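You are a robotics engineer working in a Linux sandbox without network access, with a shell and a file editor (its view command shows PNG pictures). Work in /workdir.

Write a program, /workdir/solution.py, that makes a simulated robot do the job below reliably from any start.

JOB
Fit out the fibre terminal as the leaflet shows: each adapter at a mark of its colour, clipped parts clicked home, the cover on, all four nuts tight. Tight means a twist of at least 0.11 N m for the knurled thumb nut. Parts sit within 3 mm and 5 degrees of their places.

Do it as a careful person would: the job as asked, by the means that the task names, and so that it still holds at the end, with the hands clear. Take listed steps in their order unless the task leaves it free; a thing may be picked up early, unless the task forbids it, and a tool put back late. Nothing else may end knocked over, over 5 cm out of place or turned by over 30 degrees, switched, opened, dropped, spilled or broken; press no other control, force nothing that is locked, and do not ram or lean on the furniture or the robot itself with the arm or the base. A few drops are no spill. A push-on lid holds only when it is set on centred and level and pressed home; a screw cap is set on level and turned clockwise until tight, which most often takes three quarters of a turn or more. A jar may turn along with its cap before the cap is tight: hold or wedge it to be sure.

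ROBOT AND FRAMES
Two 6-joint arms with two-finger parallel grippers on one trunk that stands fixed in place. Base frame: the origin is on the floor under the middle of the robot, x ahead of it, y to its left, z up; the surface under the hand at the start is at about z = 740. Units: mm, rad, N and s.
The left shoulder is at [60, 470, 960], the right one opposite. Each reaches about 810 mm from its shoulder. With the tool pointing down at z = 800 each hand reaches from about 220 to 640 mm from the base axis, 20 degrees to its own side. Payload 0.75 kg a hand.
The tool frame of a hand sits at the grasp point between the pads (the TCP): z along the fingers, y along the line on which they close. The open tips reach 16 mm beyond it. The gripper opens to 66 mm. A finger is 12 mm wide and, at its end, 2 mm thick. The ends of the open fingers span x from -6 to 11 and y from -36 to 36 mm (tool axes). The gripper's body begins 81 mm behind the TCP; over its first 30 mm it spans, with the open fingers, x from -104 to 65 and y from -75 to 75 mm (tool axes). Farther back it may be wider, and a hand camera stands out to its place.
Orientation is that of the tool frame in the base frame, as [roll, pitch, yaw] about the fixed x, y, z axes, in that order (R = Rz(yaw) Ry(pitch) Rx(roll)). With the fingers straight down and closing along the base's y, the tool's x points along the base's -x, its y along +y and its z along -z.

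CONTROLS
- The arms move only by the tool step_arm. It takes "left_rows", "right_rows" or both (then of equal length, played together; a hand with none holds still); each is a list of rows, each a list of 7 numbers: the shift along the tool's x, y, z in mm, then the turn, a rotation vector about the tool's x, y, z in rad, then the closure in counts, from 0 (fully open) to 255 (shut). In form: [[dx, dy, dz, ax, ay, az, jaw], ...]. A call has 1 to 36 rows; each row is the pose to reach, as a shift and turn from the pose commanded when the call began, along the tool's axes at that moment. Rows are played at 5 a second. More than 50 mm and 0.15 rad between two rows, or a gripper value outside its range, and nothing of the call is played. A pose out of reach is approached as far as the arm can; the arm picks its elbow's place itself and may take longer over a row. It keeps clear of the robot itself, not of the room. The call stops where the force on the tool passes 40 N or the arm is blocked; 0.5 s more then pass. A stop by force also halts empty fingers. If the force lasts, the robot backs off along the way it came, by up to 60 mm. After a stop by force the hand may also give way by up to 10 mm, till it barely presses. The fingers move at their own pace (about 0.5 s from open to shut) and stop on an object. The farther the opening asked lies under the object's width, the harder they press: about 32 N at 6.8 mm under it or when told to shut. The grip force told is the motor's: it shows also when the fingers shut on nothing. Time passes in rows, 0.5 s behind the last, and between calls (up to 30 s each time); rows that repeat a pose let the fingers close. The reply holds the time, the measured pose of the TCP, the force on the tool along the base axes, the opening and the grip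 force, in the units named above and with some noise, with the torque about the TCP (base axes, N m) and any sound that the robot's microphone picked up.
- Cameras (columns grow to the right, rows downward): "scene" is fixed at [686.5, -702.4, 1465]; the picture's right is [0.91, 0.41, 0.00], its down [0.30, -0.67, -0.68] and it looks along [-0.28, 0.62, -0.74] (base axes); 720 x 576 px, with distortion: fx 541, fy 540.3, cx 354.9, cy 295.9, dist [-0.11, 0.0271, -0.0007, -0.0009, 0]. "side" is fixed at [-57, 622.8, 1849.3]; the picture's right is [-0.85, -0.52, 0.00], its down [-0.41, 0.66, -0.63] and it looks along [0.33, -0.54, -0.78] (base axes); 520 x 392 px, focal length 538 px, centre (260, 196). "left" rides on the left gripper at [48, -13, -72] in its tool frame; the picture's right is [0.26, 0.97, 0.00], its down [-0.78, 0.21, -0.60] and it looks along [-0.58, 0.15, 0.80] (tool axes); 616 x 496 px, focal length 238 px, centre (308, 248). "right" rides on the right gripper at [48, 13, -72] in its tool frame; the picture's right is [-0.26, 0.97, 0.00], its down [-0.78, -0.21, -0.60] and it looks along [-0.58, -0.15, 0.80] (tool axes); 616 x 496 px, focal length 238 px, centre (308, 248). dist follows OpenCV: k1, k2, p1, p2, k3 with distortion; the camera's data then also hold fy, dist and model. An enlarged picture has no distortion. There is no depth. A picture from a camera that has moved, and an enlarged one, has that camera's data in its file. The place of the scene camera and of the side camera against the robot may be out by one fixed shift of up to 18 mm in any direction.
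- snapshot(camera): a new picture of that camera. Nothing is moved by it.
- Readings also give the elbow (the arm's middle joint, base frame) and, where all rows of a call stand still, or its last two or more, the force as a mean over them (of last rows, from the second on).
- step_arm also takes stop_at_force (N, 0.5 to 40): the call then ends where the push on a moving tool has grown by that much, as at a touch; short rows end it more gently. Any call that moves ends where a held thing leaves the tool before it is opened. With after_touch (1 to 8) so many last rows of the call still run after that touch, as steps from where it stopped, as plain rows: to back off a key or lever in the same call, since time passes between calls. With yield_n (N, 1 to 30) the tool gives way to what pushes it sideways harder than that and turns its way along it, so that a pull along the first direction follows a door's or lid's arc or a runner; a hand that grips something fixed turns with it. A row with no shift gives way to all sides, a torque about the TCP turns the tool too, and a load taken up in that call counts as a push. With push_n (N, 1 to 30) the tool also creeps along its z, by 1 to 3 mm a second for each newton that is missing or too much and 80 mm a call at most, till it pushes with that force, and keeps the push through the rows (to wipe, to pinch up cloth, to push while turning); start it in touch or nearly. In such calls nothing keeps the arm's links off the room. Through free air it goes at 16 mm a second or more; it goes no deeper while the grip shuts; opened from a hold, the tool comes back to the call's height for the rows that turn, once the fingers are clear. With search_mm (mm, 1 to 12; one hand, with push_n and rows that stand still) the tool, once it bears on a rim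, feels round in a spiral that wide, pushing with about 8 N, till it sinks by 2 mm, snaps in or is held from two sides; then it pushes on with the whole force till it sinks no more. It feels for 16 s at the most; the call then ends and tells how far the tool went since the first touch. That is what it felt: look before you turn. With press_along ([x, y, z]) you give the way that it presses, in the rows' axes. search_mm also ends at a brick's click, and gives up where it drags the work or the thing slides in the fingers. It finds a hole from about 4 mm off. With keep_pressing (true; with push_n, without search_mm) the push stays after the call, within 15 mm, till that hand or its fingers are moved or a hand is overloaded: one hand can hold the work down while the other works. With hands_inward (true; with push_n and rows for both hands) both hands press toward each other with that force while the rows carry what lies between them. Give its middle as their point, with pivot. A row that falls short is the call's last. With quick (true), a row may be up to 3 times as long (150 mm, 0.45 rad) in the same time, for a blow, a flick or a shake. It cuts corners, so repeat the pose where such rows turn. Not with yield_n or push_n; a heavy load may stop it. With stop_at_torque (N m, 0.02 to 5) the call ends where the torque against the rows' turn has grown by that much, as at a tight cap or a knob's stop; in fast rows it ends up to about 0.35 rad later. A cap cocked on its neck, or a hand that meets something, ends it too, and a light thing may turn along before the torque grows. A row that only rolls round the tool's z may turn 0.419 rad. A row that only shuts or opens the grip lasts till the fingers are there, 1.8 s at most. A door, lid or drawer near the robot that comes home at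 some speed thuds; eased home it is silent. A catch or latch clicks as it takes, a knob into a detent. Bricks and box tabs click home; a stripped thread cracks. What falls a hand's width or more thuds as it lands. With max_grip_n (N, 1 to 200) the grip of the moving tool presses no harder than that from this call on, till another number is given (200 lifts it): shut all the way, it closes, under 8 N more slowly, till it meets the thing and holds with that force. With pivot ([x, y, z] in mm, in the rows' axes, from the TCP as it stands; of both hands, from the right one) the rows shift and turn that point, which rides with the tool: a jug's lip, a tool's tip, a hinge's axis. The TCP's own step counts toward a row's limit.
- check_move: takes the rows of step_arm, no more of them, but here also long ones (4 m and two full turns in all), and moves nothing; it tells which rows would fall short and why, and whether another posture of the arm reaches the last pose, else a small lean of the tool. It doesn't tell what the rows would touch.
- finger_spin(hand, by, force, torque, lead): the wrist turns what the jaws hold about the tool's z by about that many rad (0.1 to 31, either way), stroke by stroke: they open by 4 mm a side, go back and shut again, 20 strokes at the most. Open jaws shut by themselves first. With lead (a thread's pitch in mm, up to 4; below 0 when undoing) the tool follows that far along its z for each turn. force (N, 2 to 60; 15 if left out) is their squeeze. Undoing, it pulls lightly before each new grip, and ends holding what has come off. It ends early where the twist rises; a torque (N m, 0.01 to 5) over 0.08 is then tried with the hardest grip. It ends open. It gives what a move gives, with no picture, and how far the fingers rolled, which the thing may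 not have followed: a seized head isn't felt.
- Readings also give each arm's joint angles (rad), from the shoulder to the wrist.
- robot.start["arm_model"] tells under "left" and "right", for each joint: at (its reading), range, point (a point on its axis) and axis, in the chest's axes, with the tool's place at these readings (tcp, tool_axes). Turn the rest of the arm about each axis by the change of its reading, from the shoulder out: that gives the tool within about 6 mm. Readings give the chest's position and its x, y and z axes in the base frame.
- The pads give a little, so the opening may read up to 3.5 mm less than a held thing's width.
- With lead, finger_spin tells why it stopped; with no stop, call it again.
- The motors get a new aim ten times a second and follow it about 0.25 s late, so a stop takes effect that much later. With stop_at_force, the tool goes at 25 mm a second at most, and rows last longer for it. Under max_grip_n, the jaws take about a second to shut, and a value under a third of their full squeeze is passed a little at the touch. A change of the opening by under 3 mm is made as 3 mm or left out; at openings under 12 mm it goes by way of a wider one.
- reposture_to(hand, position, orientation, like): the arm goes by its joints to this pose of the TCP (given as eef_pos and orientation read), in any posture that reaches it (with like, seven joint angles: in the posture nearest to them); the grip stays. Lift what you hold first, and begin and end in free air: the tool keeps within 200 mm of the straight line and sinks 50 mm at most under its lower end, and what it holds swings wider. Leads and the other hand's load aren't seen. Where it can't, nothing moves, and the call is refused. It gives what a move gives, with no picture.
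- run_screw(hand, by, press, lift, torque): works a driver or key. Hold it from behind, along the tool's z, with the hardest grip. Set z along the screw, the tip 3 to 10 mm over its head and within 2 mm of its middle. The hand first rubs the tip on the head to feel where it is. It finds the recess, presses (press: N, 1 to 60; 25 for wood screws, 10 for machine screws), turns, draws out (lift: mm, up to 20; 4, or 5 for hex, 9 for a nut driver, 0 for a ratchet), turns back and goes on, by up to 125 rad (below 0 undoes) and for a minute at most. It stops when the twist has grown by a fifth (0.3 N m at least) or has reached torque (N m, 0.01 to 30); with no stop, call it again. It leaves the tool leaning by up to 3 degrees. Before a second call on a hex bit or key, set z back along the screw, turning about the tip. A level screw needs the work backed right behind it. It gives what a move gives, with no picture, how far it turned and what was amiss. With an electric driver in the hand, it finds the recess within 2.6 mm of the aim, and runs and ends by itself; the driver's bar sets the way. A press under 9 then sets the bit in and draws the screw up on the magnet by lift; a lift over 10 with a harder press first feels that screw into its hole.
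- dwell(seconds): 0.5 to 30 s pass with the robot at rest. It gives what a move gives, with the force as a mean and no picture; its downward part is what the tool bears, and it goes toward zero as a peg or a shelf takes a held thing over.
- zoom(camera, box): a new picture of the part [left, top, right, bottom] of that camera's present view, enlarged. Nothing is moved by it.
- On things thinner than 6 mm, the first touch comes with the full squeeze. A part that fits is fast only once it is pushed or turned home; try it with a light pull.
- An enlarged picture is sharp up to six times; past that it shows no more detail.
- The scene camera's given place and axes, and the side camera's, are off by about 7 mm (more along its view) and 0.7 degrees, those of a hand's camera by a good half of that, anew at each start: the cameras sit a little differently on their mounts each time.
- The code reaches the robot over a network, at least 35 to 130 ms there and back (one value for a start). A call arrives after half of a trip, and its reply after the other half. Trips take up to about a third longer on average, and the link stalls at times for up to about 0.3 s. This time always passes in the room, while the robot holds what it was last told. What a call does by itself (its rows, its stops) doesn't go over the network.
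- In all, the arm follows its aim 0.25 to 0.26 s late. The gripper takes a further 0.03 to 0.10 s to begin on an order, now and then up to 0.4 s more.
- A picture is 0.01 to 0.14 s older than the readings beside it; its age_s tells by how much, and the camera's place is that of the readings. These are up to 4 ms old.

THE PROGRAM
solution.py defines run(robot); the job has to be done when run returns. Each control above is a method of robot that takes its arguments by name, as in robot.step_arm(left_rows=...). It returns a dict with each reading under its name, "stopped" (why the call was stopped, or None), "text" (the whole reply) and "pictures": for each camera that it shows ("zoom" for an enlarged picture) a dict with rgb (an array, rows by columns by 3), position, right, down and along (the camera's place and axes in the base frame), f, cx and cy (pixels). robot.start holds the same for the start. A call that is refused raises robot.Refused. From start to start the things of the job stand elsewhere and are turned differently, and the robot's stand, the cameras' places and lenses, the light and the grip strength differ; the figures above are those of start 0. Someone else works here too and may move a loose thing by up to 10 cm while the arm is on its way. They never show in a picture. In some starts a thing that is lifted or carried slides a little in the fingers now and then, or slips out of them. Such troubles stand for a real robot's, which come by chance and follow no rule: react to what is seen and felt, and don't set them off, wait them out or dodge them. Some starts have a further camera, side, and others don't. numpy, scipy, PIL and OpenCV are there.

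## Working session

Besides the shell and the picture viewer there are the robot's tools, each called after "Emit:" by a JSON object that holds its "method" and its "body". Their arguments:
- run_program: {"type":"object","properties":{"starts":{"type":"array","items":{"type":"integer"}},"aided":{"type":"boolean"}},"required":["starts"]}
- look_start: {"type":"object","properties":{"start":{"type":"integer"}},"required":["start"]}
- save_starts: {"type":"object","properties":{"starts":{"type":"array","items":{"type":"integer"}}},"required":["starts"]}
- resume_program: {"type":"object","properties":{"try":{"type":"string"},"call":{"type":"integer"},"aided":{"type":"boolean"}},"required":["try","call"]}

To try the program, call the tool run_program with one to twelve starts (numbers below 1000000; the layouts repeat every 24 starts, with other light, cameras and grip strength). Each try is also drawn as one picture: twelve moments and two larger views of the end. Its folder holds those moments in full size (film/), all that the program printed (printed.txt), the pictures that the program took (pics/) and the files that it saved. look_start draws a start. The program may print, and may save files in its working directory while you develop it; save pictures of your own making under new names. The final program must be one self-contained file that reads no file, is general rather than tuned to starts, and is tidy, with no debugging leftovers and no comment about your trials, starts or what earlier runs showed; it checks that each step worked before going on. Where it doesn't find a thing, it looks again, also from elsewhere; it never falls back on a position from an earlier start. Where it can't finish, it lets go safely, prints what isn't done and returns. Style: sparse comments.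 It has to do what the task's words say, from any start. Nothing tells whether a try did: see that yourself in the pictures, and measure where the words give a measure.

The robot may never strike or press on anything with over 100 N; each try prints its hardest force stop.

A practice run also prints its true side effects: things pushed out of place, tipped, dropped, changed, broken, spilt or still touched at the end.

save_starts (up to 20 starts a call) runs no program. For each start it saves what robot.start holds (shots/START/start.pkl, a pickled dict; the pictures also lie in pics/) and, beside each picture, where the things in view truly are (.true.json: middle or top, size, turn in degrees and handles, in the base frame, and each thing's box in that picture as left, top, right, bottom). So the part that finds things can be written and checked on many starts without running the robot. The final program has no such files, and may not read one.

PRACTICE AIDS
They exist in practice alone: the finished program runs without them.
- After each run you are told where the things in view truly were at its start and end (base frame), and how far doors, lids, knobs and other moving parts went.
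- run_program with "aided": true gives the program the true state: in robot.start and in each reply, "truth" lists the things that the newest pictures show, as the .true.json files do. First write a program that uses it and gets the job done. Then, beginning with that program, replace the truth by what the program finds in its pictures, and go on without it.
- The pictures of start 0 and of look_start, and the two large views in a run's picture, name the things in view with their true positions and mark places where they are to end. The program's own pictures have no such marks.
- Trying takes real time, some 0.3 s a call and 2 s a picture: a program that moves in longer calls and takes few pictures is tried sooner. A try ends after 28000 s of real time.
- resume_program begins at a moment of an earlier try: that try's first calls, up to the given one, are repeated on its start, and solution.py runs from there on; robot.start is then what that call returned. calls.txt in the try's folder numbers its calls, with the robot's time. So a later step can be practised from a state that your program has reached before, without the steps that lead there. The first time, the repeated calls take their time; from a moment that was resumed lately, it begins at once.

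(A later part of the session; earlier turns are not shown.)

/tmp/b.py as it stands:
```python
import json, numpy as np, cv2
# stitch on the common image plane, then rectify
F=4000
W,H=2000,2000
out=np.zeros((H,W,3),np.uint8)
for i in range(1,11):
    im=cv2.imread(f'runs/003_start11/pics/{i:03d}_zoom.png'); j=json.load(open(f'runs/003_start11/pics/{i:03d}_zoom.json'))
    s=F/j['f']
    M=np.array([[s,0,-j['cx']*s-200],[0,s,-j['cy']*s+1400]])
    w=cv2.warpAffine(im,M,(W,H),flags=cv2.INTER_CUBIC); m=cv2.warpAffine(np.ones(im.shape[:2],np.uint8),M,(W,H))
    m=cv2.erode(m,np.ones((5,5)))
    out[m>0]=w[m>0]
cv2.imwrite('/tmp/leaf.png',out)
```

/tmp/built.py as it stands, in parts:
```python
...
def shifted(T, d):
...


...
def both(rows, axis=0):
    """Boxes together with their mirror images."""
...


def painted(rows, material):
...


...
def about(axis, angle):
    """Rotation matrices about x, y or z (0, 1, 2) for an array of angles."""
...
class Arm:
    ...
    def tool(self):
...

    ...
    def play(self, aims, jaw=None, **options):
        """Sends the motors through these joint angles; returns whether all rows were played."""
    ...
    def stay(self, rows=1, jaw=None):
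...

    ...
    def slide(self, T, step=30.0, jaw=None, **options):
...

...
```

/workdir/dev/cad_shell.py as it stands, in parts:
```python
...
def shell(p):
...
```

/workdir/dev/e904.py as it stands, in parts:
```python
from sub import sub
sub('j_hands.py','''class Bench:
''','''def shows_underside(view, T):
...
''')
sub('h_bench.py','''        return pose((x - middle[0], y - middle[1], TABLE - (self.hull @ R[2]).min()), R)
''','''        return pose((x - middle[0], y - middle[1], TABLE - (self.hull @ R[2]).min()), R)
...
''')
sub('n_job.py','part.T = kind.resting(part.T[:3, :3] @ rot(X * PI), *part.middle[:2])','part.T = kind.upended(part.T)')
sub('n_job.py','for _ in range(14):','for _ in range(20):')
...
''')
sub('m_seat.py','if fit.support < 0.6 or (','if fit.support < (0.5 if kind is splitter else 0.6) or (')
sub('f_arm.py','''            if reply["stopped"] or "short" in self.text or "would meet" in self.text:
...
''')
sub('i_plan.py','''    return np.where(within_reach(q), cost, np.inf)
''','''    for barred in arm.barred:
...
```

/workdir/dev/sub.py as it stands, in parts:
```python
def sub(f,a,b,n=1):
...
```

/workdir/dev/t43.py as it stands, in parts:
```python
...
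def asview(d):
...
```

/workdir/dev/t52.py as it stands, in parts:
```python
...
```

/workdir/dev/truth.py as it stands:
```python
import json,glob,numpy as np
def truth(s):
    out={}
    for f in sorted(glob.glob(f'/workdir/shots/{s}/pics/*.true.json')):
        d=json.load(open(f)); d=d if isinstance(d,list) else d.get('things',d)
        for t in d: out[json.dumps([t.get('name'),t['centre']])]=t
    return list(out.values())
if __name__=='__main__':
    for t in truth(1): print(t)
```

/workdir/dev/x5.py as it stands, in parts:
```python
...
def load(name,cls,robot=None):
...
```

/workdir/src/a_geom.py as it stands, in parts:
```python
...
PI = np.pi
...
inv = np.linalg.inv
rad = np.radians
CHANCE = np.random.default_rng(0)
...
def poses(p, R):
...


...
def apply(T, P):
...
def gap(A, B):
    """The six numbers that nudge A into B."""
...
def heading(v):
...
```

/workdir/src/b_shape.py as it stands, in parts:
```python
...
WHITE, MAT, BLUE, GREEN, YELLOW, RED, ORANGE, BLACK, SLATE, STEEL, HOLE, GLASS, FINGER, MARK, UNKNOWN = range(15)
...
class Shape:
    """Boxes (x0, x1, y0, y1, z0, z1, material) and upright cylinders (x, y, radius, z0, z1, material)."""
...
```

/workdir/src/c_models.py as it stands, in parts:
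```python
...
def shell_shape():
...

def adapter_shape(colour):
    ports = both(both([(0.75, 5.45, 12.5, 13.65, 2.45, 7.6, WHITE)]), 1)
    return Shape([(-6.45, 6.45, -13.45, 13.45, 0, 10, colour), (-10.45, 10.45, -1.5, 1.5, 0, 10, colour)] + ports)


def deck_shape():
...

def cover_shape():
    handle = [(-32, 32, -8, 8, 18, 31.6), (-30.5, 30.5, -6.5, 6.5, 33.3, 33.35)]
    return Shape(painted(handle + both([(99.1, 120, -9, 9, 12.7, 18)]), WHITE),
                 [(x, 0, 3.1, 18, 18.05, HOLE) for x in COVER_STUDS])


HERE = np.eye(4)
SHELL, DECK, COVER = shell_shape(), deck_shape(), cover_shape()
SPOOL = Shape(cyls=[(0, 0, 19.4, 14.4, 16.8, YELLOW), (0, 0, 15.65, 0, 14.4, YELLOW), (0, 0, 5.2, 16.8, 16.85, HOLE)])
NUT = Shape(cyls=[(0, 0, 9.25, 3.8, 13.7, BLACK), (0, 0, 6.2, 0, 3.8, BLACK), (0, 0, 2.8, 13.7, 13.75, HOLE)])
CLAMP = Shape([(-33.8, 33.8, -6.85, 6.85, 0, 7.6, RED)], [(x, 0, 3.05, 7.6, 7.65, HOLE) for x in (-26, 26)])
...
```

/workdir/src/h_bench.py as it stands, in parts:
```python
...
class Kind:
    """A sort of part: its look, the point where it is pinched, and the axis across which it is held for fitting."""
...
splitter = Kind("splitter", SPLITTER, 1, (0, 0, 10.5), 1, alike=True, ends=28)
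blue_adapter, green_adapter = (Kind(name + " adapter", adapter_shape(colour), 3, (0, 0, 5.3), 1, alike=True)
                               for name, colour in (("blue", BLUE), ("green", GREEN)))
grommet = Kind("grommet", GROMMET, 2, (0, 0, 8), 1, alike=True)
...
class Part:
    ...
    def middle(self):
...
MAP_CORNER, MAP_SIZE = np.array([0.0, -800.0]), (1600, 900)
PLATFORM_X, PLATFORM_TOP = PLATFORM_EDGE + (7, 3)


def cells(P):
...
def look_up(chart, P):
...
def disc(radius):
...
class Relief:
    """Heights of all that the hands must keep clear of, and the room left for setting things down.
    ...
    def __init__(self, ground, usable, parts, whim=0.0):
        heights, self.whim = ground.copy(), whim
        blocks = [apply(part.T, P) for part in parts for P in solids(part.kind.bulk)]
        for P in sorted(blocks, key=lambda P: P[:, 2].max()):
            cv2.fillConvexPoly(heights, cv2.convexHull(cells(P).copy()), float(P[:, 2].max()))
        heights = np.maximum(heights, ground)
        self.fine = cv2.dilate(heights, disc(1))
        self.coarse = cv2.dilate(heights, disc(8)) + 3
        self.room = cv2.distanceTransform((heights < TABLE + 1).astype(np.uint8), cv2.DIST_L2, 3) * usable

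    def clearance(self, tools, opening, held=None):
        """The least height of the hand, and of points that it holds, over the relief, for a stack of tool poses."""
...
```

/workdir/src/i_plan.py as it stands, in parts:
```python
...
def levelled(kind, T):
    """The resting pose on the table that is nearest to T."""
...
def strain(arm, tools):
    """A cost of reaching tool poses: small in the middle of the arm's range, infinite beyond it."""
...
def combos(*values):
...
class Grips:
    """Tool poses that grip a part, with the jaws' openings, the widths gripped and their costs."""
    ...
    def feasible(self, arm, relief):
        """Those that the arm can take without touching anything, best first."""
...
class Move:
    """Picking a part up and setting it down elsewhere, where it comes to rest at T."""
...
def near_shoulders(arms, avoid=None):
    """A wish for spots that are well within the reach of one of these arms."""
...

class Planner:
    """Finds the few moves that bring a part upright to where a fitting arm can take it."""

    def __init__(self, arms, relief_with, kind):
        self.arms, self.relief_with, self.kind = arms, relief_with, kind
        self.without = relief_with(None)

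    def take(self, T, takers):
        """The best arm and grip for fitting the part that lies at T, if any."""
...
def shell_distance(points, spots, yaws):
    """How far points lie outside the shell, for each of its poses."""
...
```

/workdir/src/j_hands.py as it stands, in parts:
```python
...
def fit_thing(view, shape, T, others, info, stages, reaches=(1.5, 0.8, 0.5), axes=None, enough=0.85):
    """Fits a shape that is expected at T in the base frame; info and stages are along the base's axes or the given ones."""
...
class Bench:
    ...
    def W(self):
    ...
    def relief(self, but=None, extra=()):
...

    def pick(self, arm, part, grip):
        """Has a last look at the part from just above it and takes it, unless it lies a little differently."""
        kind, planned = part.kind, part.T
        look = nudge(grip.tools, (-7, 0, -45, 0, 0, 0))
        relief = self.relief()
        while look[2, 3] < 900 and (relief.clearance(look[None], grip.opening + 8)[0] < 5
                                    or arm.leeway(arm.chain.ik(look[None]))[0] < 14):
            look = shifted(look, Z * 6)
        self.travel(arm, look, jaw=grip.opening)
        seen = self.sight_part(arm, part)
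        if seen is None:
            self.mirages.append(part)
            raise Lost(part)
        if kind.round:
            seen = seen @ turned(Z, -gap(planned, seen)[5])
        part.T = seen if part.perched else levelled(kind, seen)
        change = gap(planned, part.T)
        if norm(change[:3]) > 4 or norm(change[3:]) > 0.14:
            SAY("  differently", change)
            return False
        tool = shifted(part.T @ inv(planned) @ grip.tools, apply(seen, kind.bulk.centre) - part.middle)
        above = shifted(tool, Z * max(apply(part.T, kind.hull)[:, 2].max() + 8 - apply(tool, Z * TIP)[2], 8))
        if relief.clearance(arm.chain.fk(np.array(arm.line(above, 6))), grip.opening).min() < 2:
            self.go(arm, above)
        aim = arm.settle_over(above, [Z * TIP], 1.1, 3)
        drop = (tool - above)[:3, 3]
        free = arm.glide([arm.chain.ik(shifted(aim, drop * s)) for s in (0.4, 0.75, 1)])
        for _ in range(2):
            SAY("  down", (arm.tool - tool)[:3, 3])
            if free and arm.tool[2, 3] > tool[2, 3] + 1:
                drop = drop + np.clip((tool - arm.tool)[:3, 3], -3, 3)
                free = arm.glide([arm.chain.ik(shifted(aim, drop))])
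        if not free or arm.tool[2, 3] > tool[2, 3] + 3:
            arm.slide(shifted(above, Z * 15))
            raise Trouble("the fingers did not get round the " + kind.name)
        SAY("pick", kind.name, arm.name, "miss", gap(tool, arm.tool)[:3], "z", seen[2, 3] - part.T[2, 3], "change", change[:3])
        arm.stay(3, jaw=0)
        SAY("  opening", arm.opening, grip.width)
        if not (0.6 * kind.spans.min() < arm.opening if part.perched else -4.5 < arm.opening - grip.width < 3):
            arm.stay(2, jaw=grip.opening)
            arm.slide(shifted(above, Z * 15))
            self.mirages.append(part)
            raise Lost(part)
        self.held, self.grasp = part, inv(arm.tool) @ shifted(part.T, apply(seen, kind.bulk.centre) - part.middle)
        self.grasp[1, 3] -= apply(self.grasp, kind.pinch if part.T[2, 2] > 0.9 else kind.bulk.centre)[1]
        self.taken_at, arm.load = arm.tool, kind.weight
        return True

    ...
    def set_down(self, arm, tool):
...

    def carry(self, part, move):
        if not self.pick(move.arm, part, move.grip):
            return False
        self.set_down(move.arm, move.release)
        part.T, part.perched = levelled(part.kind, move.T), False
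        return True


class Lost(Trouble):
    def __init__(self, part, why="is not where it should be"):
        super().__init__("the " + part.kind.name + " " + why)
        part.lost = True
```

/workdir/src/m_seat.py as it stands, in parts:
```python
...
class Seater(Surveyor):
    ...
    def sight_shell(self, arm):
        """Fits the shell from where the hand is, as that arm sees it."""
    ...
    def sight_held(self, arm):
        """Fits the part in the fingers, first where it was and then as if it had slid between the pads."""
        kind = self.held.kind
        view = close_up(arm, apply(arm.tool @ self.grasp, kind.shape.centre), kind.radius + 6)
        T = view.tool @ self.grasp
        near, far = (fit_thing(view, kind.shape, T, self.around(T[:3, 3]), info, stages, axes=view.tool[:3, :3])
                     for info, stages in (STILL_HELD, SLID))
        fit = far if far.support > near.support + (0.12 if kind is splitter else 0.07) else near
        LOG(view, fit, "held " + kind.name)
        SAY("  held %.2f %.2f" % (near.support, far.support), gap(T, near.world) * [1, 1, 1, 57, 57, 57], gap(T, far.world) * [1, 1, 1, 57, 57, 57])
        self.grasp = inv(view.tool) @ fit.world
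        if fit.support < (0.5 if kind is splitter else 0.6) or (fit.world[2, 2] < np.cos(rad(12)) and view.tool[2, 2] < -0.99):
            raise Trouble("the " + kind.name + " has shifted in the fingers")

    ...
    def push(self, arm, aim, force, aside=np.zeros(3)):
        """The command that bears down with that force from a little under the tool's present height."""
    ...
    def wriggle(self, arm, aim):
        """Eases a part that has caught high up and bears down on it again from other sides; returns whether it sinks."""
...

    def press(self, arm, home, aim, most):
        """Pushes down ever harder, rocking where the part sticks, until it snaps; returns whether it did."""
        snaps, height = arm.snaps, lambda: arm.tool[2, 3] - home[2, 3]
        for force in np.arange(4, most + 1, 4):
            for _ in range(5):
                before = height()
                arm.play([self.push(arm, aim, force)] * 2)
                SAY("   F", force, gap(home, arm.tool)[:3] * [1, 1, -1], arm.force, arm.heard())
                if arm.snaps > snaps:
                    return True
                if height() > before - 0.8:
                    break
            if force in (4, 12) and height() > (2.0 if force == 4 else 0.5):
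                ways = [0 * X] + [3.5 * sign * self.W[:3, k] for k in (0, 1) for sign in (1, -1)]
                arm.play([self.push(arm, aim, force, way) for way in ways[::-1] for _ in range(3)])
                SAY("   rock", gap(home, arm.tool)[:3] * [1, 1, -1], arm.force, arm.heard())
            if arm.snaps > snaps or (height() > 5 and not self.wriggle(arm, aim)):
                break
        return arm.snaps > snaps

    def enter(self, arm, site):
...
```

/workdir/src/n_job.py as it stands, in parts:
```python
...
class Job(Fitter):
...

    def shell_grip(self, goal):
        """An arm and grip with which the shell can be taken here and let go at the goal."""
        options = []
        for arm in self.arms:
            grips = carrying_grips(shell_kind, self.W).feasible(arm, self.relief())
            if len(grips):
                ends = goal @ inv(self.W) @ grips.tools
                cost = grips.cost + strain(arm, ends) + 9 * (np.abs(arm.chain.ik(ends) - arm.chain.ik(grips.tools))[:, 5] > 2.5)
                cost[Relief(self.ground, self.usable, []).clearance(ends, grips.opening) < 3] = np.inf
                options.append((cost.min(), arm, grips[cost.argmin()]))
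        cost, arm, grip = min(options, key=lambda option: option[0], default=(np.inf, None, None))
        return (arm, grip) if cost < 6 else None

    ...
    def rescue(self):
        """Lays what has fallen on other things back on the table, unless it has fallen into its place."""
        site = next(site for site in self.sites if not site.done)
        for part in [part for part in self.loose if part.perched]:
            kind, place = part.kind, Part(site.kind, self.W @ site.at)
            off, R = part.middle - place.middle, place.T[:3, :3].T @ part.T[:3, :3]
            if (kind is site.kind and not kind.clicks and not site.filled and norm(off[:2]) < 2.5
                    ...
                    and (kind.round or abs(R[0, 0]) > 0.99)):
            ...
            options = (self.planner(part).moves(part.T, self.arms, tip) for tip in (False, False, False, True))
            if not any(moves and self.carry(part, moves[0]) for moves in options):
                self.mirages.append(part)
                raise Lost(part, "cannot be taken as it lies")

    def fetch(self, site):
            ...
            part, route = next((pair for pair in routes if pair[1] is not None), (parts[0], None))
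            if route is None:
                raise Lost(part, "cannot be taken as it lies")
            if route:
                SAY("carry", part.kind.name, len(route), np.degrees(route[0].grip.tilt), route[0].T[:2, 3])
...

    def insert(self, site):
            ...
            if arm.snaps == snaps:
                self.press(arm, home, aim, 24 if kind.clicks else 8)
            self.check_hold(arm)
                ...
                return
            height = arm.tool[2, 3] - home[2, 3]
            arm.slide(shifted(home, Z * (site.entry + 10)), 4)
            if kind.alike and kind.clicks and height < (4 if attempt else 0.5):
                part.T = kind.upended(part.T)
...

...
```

View /tmp/m.png

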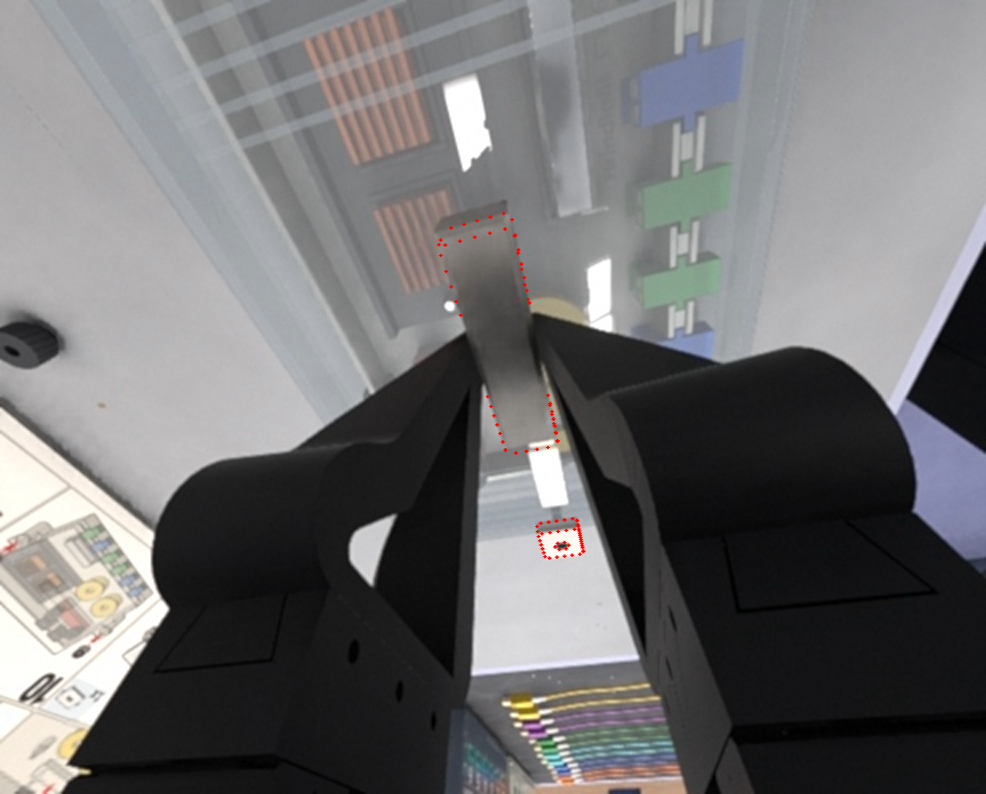

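```bash
cd /workdir/dev; sed -n 1,30p ../src/b_shape.py; cat > t61.py <<'E'
from t52 import *
def mk(m,v):
    handle = [[(-32, 32, -8, 8, 18, 31.6), (-30.5, 30.5, -6.5, 6.5, 33.3, 33.35)],[(-31.6, 31.6, -7.7, 7.7, 18, 33.0)]][v]
    return Shape(painted(handle,m) + painted(both([(99.1, 120, -9, 9, 12.7, 18)]), WHITE),[(x, 0, 3.1, 18, 18.05, HOLE) for x in COVER_STUDS])
V=[mk(WHITE,0),mk(STEEL,0),mk(STEEL,1),mk(WHITE,1)]
for r in sorted(glob.glob('/workdir/runs/040*/')+glob.glob('/workdir/runs/038*/')):
    fs=[d for d in (pickle.load(open(f,'rb')) for f in sorted(glob.glob(r+'dbg/*.pkl'))) if d['tag']=='held cover']
    for d in fs[:3]:
        v=asview(d); G0=inv(fs[0]['tool'])@fs[0]['world']; out=[]
        for sh in V:
            xs=[]
            for dx in (-1.2,0,1.2):
                f=fit_thing(v,sh,v.tool@shifted(G0,X*dx),[],*STILL_HELD,axes=v.tool[:3,:3]); G=inv(v.tool)@f.world; xs.append((G[0,3],np.degrees(G[0,2]),f.support))
            xs=np.array(xs); out.append('%s %5.2f %.2f'%(' '.join('%5.1f'%x for x in xs[:,0]-G0[0,3]),xs[1,1],xs[1,2]))
        print(r[-8:-1],d['n'],'%.1f'%G0[0,3],' | '.join(out))
E
python3 t61.py
```

```text
# ---------------------------------------------------------------- shapes

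WHITE, MAT, BLUE, GREEN, YELLOW, RED, ORANGE, BLACK, SLATE, STEEL, HOLE, GLASS, FINGER, MARK, UNKNOWN = range(15)
ALBEDO = np.array([(205, 200, 185), (125, 125, 125), (55, 90, 165), (55, 130, 65), (215, 180, 45), (165, 50, 45),
                   (215, 110, 50), (42, 42, 44), (68, 68, 70), (140, 140, 140), (16, 16, 16), (125, 135, 138),
                   (25, 25, 25), (60, 110, 115), (150, 150, 145)], np.float32)
HUES = (BLUE, GREEN, YELLOW, RED, ORANGE)
VIVID, VAGUE = np.isin(np.arange(15), HUES), np.isin(np.arange(15), (STEEL, GLASS))


class Shape:
    """Boxes (x0, x1, y0, y1, z0, z1, material) and upright cylinders (x, y, radius, z0, z1, material)."""

    def __init__(self, boxes=(), cyls=()):
        b = np.array(boxes, float).reshape(-1, 7)
        self.lo, self.hi = np.minimum(b[:, 0:6:2], b[:, 1:6:2]), np.maximum(b[:, 0:6:2], b[:, 1:6:2])
        self.cyl = np.array(cyls, float).reshape(-1, 6)
        self.material = np.r_[b[:, 6], self.cyl[:, 5]].astype(int)
        c = self.cyl
        lo = np.vstack([self.lo, np.c_[c[:, :2] - c[:, 2:3], c[:, 3]]]).min(0)
        hi = np.vstack([self.hi, np.c_[c[:, :2] + c[:, 2:3], c[:, 4]]]).max(0)
        self.centre, self.size = (lo + hi) / 2, hi - lo
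        self.corners = np.array([[x, y, z] for x in (lo[0], hi[0]) for y in (lo[1], hi[1]) for z in (lo[2], hi[2])])

    def cast(self, eye, rays):
        """Where rays from the eye first hit: ray parameter, surface normal and material."""
        n = len(rays)
        rows = np.arange(n)
start17 146 3.3  -0.2  -0.2  -0.1  0.41 0.74 |  -0.0  -0.0   0.0  0.24 0.86 |   0.4   0.4   0.4  0.46 0.86 |   0.3   0.3   0.3  0.52 0.75
start18 123 3.8  -0.0  -0.0   0.0  0.75 0.66 |  -0.0   0.0   0.0  0.72 0.78 |   0.4   0.5   0.5  0.86 0.78 |   0.4   0.5   0.5  0.87 0.66
start18 125 3.8  -0.3  -0.3  -0.3  1.45 0.71 |  -0.3  -0.3  -0.3  1.46 0.79 |  -1.7   0.2   0.2  1.57 0.79 |  -1.7   0.2   0.2  1.58 0.65
start25 114 5.7  -0.1  -0.1  -0.0 -0.52 0.63 |  -0.1  -0.1  -0.1 -0.47 0.81 |   0.4   0.4   0.4 -0.29 0.79 |   0.4   0.4   0.5 -0.29 0.59
start25 116 5.7  -0.2  -0.1  -0.1 -0.36 0.65 |  -0.2  -0.2  -0.2 -0.29 0.83 |   0.3   0.3   0.3 -0.11 0.80 |   0.3   0.3   0.4 -0.13 0.63
_start0 143 3.3   0.1   0.1   0.1 -0.57 0.68 |   0.0   0.1   0.1 -0.53 0.90 |   0.5   0.5   0.5 -0.32 0.92 |   0.5   0.5   0.5 -0.33 0.66
start12 143 4.5  -0.1  -0.1  -0.0  0.26 0.72 |  -0.0  -0.0   0.0  0.22 0.89 |   0.6   0.7   0.7  0.28 0.89 |  -2.6   0.5   0.5  0.47 0.72
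start26 137 3.5   0.0   1.1   1.2  0.61 0.69 |  -0.0  -0.0   1.2  0.27 0.89 |   0.4   0.4   0.5  0.35 0.89 |   0.5   0.5   0.5  0.28 0.67
start26 139 3.5  -0.1  -0.1  -0.0  0.38 0.69 |  -0.1  -0.1  -0.1  0.37 0.87 |   0.4   0.4   0.4  0.47 0.86 |   0.4   0.4   0.4  0.42 0.66
start26 141 3.5  -0.2  -0.1  -0.1  0.60 0.70 |  -0.2  -0.2  -0.1  0.60 0.92 |   0.3   0.3   0.3  0.70 0.89 |   0.1   0.1   0.3  0.93 0.71
start27 115 3.5  -2.2  -0.1  -0.1  0.04 0.55 |  -0.1  -0.1  -0.1  0.07 0.88 |   0.4   0.4   0.4  0.23 0.85 |  -1.8  -1.8   0.4 -0.67 0.65
start27 117 3.5  -2.2  -2.1  -0.0 -0.85 0.55 |  -0.0  -0.0  -0.0 -0.02 0.88 |   0.4   0.4   0.5  0.16 0.85 |  -1.8  -0.7   0.5 -0.44 0.61
start27 119 3.5   0.3   0.3   0.3 -0.77 0.60 |   0.2   0.2   0.3 -0.70 0.87 |   0.7   0.7   0.7 -0.52 0.87 |   0.7   0.7   0.7 -0.55 0.68
start28 164 3.3   0.0   0.1   0.1  0.71 0.70 |   0.0   0.1   0.1  0.74 0.86 |   0.6   0.6   0.6  0.91 0.83 |   0.5   0.6   0.6  0.89 0.70
start28 166 3.3   0.4   0.4   0.5 -0.17 0.77 |   0.4   0.4   0.5 -0.11 0.88 |   0.9   0.9   1.0  0.08 0.85 |   0.9   0.9   0.9  0.07 0.76
start31 133 3.5  -0.0  -0.0  -0.0  0.39 0.84 |  -0.0   0.0   0.0  0.35 0.87 |   0.5   0.5   0.5  0.50 0.78 |   0.4   0.4   0.5  0.54 0.73
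start32 136 5.1  -0.0   0.0   1.5  0.45 0.67 |   0.0   0.0   1.5  0.46 0.86 |   0.4   0.4   0.4  0.71 0.82 |   0.3   0.3   0.3  0.76 0.65
start43 137 2.3  -0.0   0.0   0.0  0.39 0.79 |  -0.0   0.0   0.0  0.37 0.88 |   0.5   0.5   0.6  0.50 0.77 |   0.5   0.5   0.6  0.51 0.70
```

```bash
cd /workdir/dev; cat sub.py; python3 - <<'E'
from sub import sub
sub('c_models.py','''def adapter_shape(colour):
    ports = both(both([(0.75, 5.45, 12.5, 13.65, 2.45, 7.6, WHITE)]), 1)
    return Shape([(-6.45, 6.45, -13.45, 13.45, 0, 10, colour), (-10.45, 10.45, -1.5, 1.5, 0, 10, colour)] + ports)
''','''def adapter_shape(colour, rounding):
    """Rounded edges make it look thinner than it is."""
    ports = both(both([(0.75, 5.45, 12.5, 13.65, 2.45, 7.6, WHITE)]), 1)
    return Shape([(-x, x, -y, y, rounding, 10 - rounding, colour) for x, y in ((6.4, 13.4), (10.4, 1.45))] + ports)
''')
sub('c_models.py','''def cover_shape():
    handle = [(-32, 32, -8, 8, 18, 31.6), (-30.5, 30.5, -6.5, 6.5, 33.3, 33.35)]
    return Shape(painted(handle + both([(99.1, 120, -9, 9, 12.7, 18)]), WHITE),
''','''def cover_shape(handle_colour):
    handle = [(-32, 32, -8, 8, 18, 31.6), (-30.5, 30.5, -6.5, 6.5, 33.3, 33.35)]
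    return Shape(painted(handle, handle_colour) + both([(99.1, 120, -9, 9, 12.7, 18, WHITE)]),
''')
sub('c_models.py','SHELL, DECK, COVER = shell_shape(), deck_shape(), cover_shape()','SHELL, DECK, COVER, SHADED_COVER = shell_shape(), deck_shape(), cover_shape(WHITE), cover_shape(STEEL)')
sub('c_models.py','(0, 0, 9.25, 3.8, 13.7, BLACK)','(0, 0, 9.13, 3.8, 13.7, BLACK)')
sub('h_bench.py','''blue_adapter, green_adapter = (Kind(name + " adapter", adapter_shape(colour), 3, (0, 0, 5.3), 1, alike=True)
                               for name, colour in (("blue", BLUE), ("green", GREEN)))''','''blue_adapter, green_adapter = (Kind(name + " adapter", adapter_shape(colour, 0.45), 3, (0, 0, 5.3), 1, alike=True,
                                    bulk=adapter_shape(colour, 0), spans=(21, 27.3, 10))
                               for name, colour in (("blue", BLUE), ("green", GREEN)))''')
sub('h_bench.py','''PLATFORM_X, PLATFORM_TOP = PLATFORM_EDGE + (7, 3)
''','''PLATFORM_X, PLATFORM_TOP = PLATFORM_EDGE + (7, 3)
METERS_X, METERS_TOP = 470, TABLE + 88  # instruments stand at the back, to the left of the parts
''')
sub('h_bench.py','''        self.coarse = cv2.dilate(heights, disc(8)) + 3
''','''        self.coarse = cv2.dilate(heights, disc(8)) + 3
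        meters = self.coarse[METERS_X:, MAP_SIZE[0] - usable.any(0)[::-1].argmax() + 23:]
        meters[:] = np.maximum(meters, METERS_TOP)
''')
sub('m_seat.py','''        T = view.tool @ self.grasp
        near, far = (fit_thing(view, kind.shape, T,''','''        T, shape = view.tool @ self.grasp, SHADED_COVER if kind is cover else kind.shape
        near, far = (fit_thing(view, shape, T,''')
sub('m_seat.py','''    def press(self, arm, home, aim, most):
        """Pushes down ever harder, rocking where the part sticks, until it snaps; returns whether it did."""
        snaps, height = arm.snaps, lambda: arm.tool[2, 3] - home[2, 3]
        for force in np.arange(4, most + 1, 4):''','''    def press(self, arm, site, home, aim):
        """Pushes down ever harder, rocking where the part sticks, until it snaps or rests."""
        snaps, height = arm.snaps, lambda: arm.tool[2, 3] - home[2, 3]
        most, caught = (24, max(0.68 * site.entry, 5)) if site.kind.clicks else (8, 5)
        for force in np.arange(4, most + 1, 4):''')
sub('m_seat.py','''                if arm.snaps > snaps:
                    return True
''','''                if arm.snaps > snaps:
                    return
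''')
sub('m_seat.py','''            if arm.snaps > snaps or (height() > 5 and not self.wriggle(arm, aim)):
                break
        return arm.snaps > snaps
''','''            if arm.snaps > snaps or (height() > caught and not self.wriggle(arm, aim)):
                return
''')
sub('n_job.py','self.press(arm, home, aim, 24 if kind.clicks else 8)','self.press(arm, site, home, aim)')
sub('n_job.py','''            height = arm.tool[2, 3] - home[2, 3]
            arm.slide(shifted(home, Z * (site.entry + 10)), 4)
            if kind.alike and kind.clicks and height < (4 if attempt else 0.5):''','''            aside, height = abs(gap(home, arm.tool)[1]), arm.tool[2, 3] - home[2, 3]
            arm.slide(shifted(home, Z * (site.entry + 10)), 4)
            if kind.alike and kind.clicks and aside < 1.7 + 0.5 * attempt and height < (4 if attempt else 0.5):''')
# reach / pick
sub('j_hands.py','''    def pick(self, arm, part, grip):
        """Has a last look at the part from just above it and takes it, unless it lies a little differently."""
''','''    def reach(self, arm, part, grip):
        """Has a last look at the part and brings the fingers down to it; returns its pose, or None if it lies differently."""
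''')
sub('j_hands.py','''            SAY("  differently", change)
            return False
        tool = shifted(part.T @ inv(planned) @ grip.tools, apply(seen, kind.bulk.centre) - part.middle)
        above = shifted(tool, Z * max(apply(part.T, kind.hull)[:, 2].max() + 8 - apply(tool, Z * TIP)[2], 8))
''','''            SAY("  differently", change)
            return None
        T = shifted(part.T, apply(seen, kind.bulk.centre) - part.middle)
        tool = T @ inv(planned) @ grip.tools
        above = shifted(tool, Z * max(apply(part.T, kind.hull)[:, 2].max() + 8 - apply(tool, Z * TIP)[2], 8))
''')
sub('j_hands.py','''"change", change[:3])
        arm.stay(3, jaw=0)
''','''"change", change[:3])
        return T

    def pick(self, arm, part, grip):
        """Takes the part, unless it lies a little differently."""
        kind, T = part.kind, self.reach(arm, part, grip)
        if T is None:
            return False
        arm.stay(3, jaw=0)
''')
sub('j_hands.py','''            arm.stay(2, jaw=grip.opening)
            arm.slide(shifted(above, Z * 15))
''','''            arm.stay(2, jaw=grip.opening)
            arm.slide(shifted(arm.tool, Z * 30))
''')
sub('j_hands.py','inv(arm.tool) @ shifted(part.T, apply(seen, kind.bulk.centre) - part.middle)','inv(arm.tool) @ T')
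sub('j_hands.py','''
    def carry(self, part, move):
        if not self.pick(move.arm, part, move.grip):
            return False
        self.set_down(move.arm, move.release)
        part.T, part.perched = levelled(part.kind, move.T), False
        return True
''','')
sub('i_plan.py','''class Planner:''','''def dragging(arm, part, own, without, usable):
    """The best move that draws a part into more room under the shut fingertips, if there is one."""
    yaw, tilt, dx, dy = combos(np.arange(12) * PI / 6, rad((0, 15, -15, 30, -30)), (-3, 0, 3), (-3, 0, 3))
    R = about(2, yaw) @ DOWN @ about(1, tilt)
    tools = poses(part.middle + np.c_[dx, dy, 0 * dx] - R @ np.array([PAD_X, 0, TIP]), R)
    tools[:, 2, 3] -= own.clearance(tools, 0)
    touches = Grips(tools, 0 * yaw, 0 * yaw, tilt, (tilt / 0.4) ** 2 + np.hypot(dx, dy) / 6).feasible(arm, without)[:60]
    hull, best = apply(part.T, part.kind.hull), None
    crowded = cv2.GaussianBlur(((without.fine > hull[:, 2].min() + 3) | (usable == 0)).astype(np.float32), (0, 0), 7)
    for way in 28 * about(2, np.arange(16 if len(touches) else 0) * PI / 8)[:, 0]:
        steps = np.linspace(0.25, 1, 4)[:, None] * way
        passed = [poses(touches.tools[:, :3, 3] + step, touches.tools[:, :3, :3]) for step in steps]
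        cost = (touches.cost + strain(arm, passed[-1]) + 20 * look_up(crowded, hull + steps[:, None]).mean()
                + near_shoulders([arm])((part.middle + way)[None, :2]) + without.whim * CHANCE.random() / 4)
        cost[np.min([without.clearance(at, 0) for at in passed], 0) < 0.3] = np.inf
        k = cost.argmin()
        if cost[k] < (best.cost if best else np.inf):
            best = Move(arm, touches[k], passed[-1][k], shifted(part.T, way), cost[k])
    return best


class Planner:''')
sub('n_job.py','''    def shell_grip(self, goal):''','''    def carry(self, part, move):
        if not self.pick(move.arm, part, move.grip):
            return False
        if shell_distance(part.middle[None], self.W[None, :2, 3], heading(self.W[:, :1])).max() <= 0:
            move.arm.slide(shifted(move.arm.tool, Z * 20), 5)
            self.sight_shell(move.arm)  # a wedged part would take it along
        self.set_down(move.arm, move.release)
        part.T, part.perched = levelled(part.kind, move.T), False
        return True

    def shove(self, part):
        """Drags a part that no grip gets round a little way, and has it looked for again."""
        own, without = Relief(self.ground, self.usable, [part]), self.relief(part)
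        moves = filter(None, (dragging(arm, part, own, without, self.usable) for arm in self.arms))
        move = min(moves, key=lambda move: move.cost, default=None)
        if move and self.reach(move.arm, part, move.grip) is not None:
            arm, way = move.arm, (move.release - move.grip.tools)[:3, 3]
            aim = arm.tool
            for _ in range(3):
                arm.play([self.push(arm, aim, 3)] * 2)
            SAY("shove", way, (arm.tool - aim)[:3, 3], arm.force)
            arm.play([self.push(arm, aim, 3, way * s) for s in np.linspace(0, 1, 10)])
            SAY("shoved", (arm.tool - aim)[:3, 3], arm.force)
            arm.slide(shifted(arm.tool, Z * 30), 10)
            part.T, self.shell.lost = move.T, part.perched
        elif part.perched:
            self.mirages.append(part)
        raise Lost(part, "cannot be taken as it lies")

    def shell_grip(self, goal):''')
sub('n_job.py','''            if not any(moves and self.carry(part, moves[0]) for moves in options):
                self.mirages.append(part)
                raise Lost(part, "cannot be taken as it lies")
''','''            if self.setbacks in (5, 8) or not any(moves and self.carry(part, moves[0]) for moves in options):
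                self.shove(part)
''')
sub('n_job.py','''            if route is None:
                raise Lost(part, "cannot be taken as it lies")
''','''            if route is None:
                self.shove(part)
''')
E
cat ../src/a_geom.py | head -60; grep -n -e 'INJECTED drop clamp' -A4 ../runs/040_start13/printed.txt; grep -n 'at call' ../runs/040_start13/printed.txt | tail -12
```

```text
def sub(f,a,b,n=1):
    f='/workdir/src/'+f if not f.startswith('/') else f
    s=open(f).read(); assert s.count(a)>=1,(f,a); assert n==0 or s.count(a)==n,(f,a,s.count(a)); open(f,'w').write(s.replace(a,b))
"""Fits out the fibre terminal in the leaflet's order, guided by edge models of its parts in the hand cameras."""
from itertools import product

import cv2
import numpy as np
from scipy.spatial.transform import Rotation

cv2.setNumThreads(1)

PI = np.pi
X, Y, Z = np.eye(3)
norm = np.linalg.norm
inv = np.linalg.inv
rad = np.radians
CHANCE = np.random.default_rng(0)


def rot(v):
    return cv2.Rodrigues(np.asarray(v, float))[0]


def rotvec(R):
    return Rotation.from_matrix(R).as_rotvec()


def pose(p=(0, 0, 0), R=None):
    T = np.eye(4)
    T[:3, 3] = p
    if R is not None:
        T[:3, :3] = R
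    return T


def poses(p, R):
    T = np.zeros(np.broadcast_shapes(p.shape[:-1], R.shape[:-2]) + (4, 4))
    T[..., :3, :3], T[..., :3, 3], T[..., 3, 3] = R, p, 1
    return T


def flat(x, y, z=0.0, yaw=0.0):
    return pose((x, y, z), rot(Z * yaw))


def turned(axis, angle):
    return pose(R=rot(np.asarray(axis) * angle))


def apply(T, P):
    return np.asarray(P, float) @ T[:3, :3].T + T[:3, 3]


def nudge(T, d):
    """T shifted and turned by the six numbers d, along its own axes."""
    return T @ pose(d[:3], rot(d[3:]))


def gap(A, B):
    """The six numbers that nudge A into B."""
    D = inv(A) @ B
    return np.r_[D[:3, 3], rotvec(D[:3, :3])]
394:INJECTED drop clamp row 22 of 26 [409.8, 70.0, 809.0] in shell [-64.14  63.33  69.17]
395-Trying again: the arm was stopped on its way
396-  at call 486
397-  let go 26.00 26.10 [41.46 31.43 31.43 31.42 31.42]
398-found clamp 0.91 [431.23  70.89 743.83] [ 0. -0.  1.]
396:  at call 486
400:  at call 491
403:  at call 493
407:  at call 500
412:  at call 506
416:  at call 509
420:  at call 516
423:  at call 518
430:  at call 524
433:  at call 526
437:  at call 529
440:  at call 531
```

```bash
cd /workdir; ls; wc -l src/*; python3 dev/build.py /tmp/b.py; cat solution.py; cat dev/x8.py
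```

```text
bak
dev
pics
runs
shots
solution.py
src
start0
    81 src/a_geom.py
   113 src/b_shape.py
    64 src/c_models.py
   194 src/d_fit.py
    67 src/e_chain.py
   202 src/f_arm.py
   153 src/g_eye.py
   132 src/h_bench.py
   302 src/i_plan.py
   207 src/j_hands.py
   164 src/k_spot.py
   280 src/l_survey.py
   247 src/m_seat.py
   238 src/n_job.py
  2444 total
2404 lines; longest 131
unused run
import sys; sys.path.insert(0,'/workdir/dev')
from x8 import mixed
run=mixed({0:['cover','cover','deck','holder'],12:['cover','deck','clamp','nut'],15:['cover','spool','splitter','blue adapter'],13:None})
from x5 import *
import lib
from truth import truth
def mark(b,site):
    k=b.sites.index(site); save(b,'s%02d.pkl'%k); SAY('=== site',k,site.kind.name,'call',b.robot.n,'t',b.robot.t,'real',time.time()-T0,'cpu',time.process_time(),'rss',__import__('resource').getrusage(0).ru_maxrss//1024)
lib.MARK_STEP=mark
T0=time.time()
def full(robot):
    try: lib.run(Proxy(robot))
    except Exception: traceback.print_exc(file=sys.stdout)
    import resource
    SAY('END real',time.time()-T0,'cpu',time.process_time(),'rss',resource.getrusage(0).ru_maxrss//1024); print('\n'*1500)
def resume(robot,name,ks=None,prep=None):
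    try:
        b=load(name,Job,robot)
        if prep: prep(b)
        for k,site in enumerate(b.sites):
            if not site.done and (ks is None or k in ks): mark(b,site); b.persist(b.install,site)
        b.finish()
    except Exception: traceback.print_exc(file=sys.stdout)
    SAY('END real',time.time()-T0); print('\n'*1500)
def which(robot):
    p=np.array(robot.start['right_eef_pos'])
    for d in glob.glob('/workdir/shots/*'):
        s=pickle.load(open(d+'/start.pkl','rb'))
        if norm(np.array(s['right_eef_pos'])-p)<1.5 and norm(np.array(s['left_eef_pos'])-robot.start['left_eef_pos'])<1.5: return int(d.split('/')[-1])
class Clumsy(Proxy):
    """drops held parts on purpose"""
    job=None; rate=0.3; rng=np.random.default_rng(5); last=-99
    def step_arm(s,**a):
        f=Proxy.__getattr__(s,'step_arm'); j=s.job
        key=[k for k in a if k.endswith('_rows')][0]; rows=a[key]
        if j and j.held is not None and j.held.kind not in (shell_kind,) and len(rows)>9 and key.startswith(j.hand.name) and norm(rows[-1][:2])>60 and (s.n>s.last+100 and s.rng.random()<s.rate if s.kinds is None else j.held.kind.name in s.kinds and norm(j.hand.tool[:2,3]-j.W[:2,3])>100):
            k=int(s.rng.uniform(0.45,0.95)*len(rows)); s.last=s.n
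            if s.kinds is not None: s.kinds.remove(j.held.kind.name)
            wide=int(255*(1-min(j.hand.opening+14,66)/66))
            r=f(**{key:rows[:k-2]+[x[:6]+[wide] for x in rows[k-2:k]]+[rows[k-1][:6]+[wide]]})
            r=f(**{key:[[0]*6+[255]]*3})
            r['stopped']='the held thing left the tool'
            SAY('INJECTED drop',j.held.kind.name,'row',k,'of',len(rows),r[j.hand.name+'_eef_pos'],'in shell',apply(inv(j.W),r[j.hand.name+'_eef_pos']))
            return r
        return f(**a)
def mixed(clumsy):
    def run(robot):
        w=which(robot); SAY('start',w)
        if w not in clumsy: return full(robot)
        p=Clumsy(robot); p.kinds=clumsy[w]; p.rng=np.random.default_rng(w); init=Job.__init__
        def spy(s,r): init(s,r); p.job=s
        Job.__init__=spy
        try: lib.run(p)
        except Exception: traceback.print_exc(file=sys.stdout)
        SAY('END real',time.time()-T0); print('\n'*1500)
    return run
```

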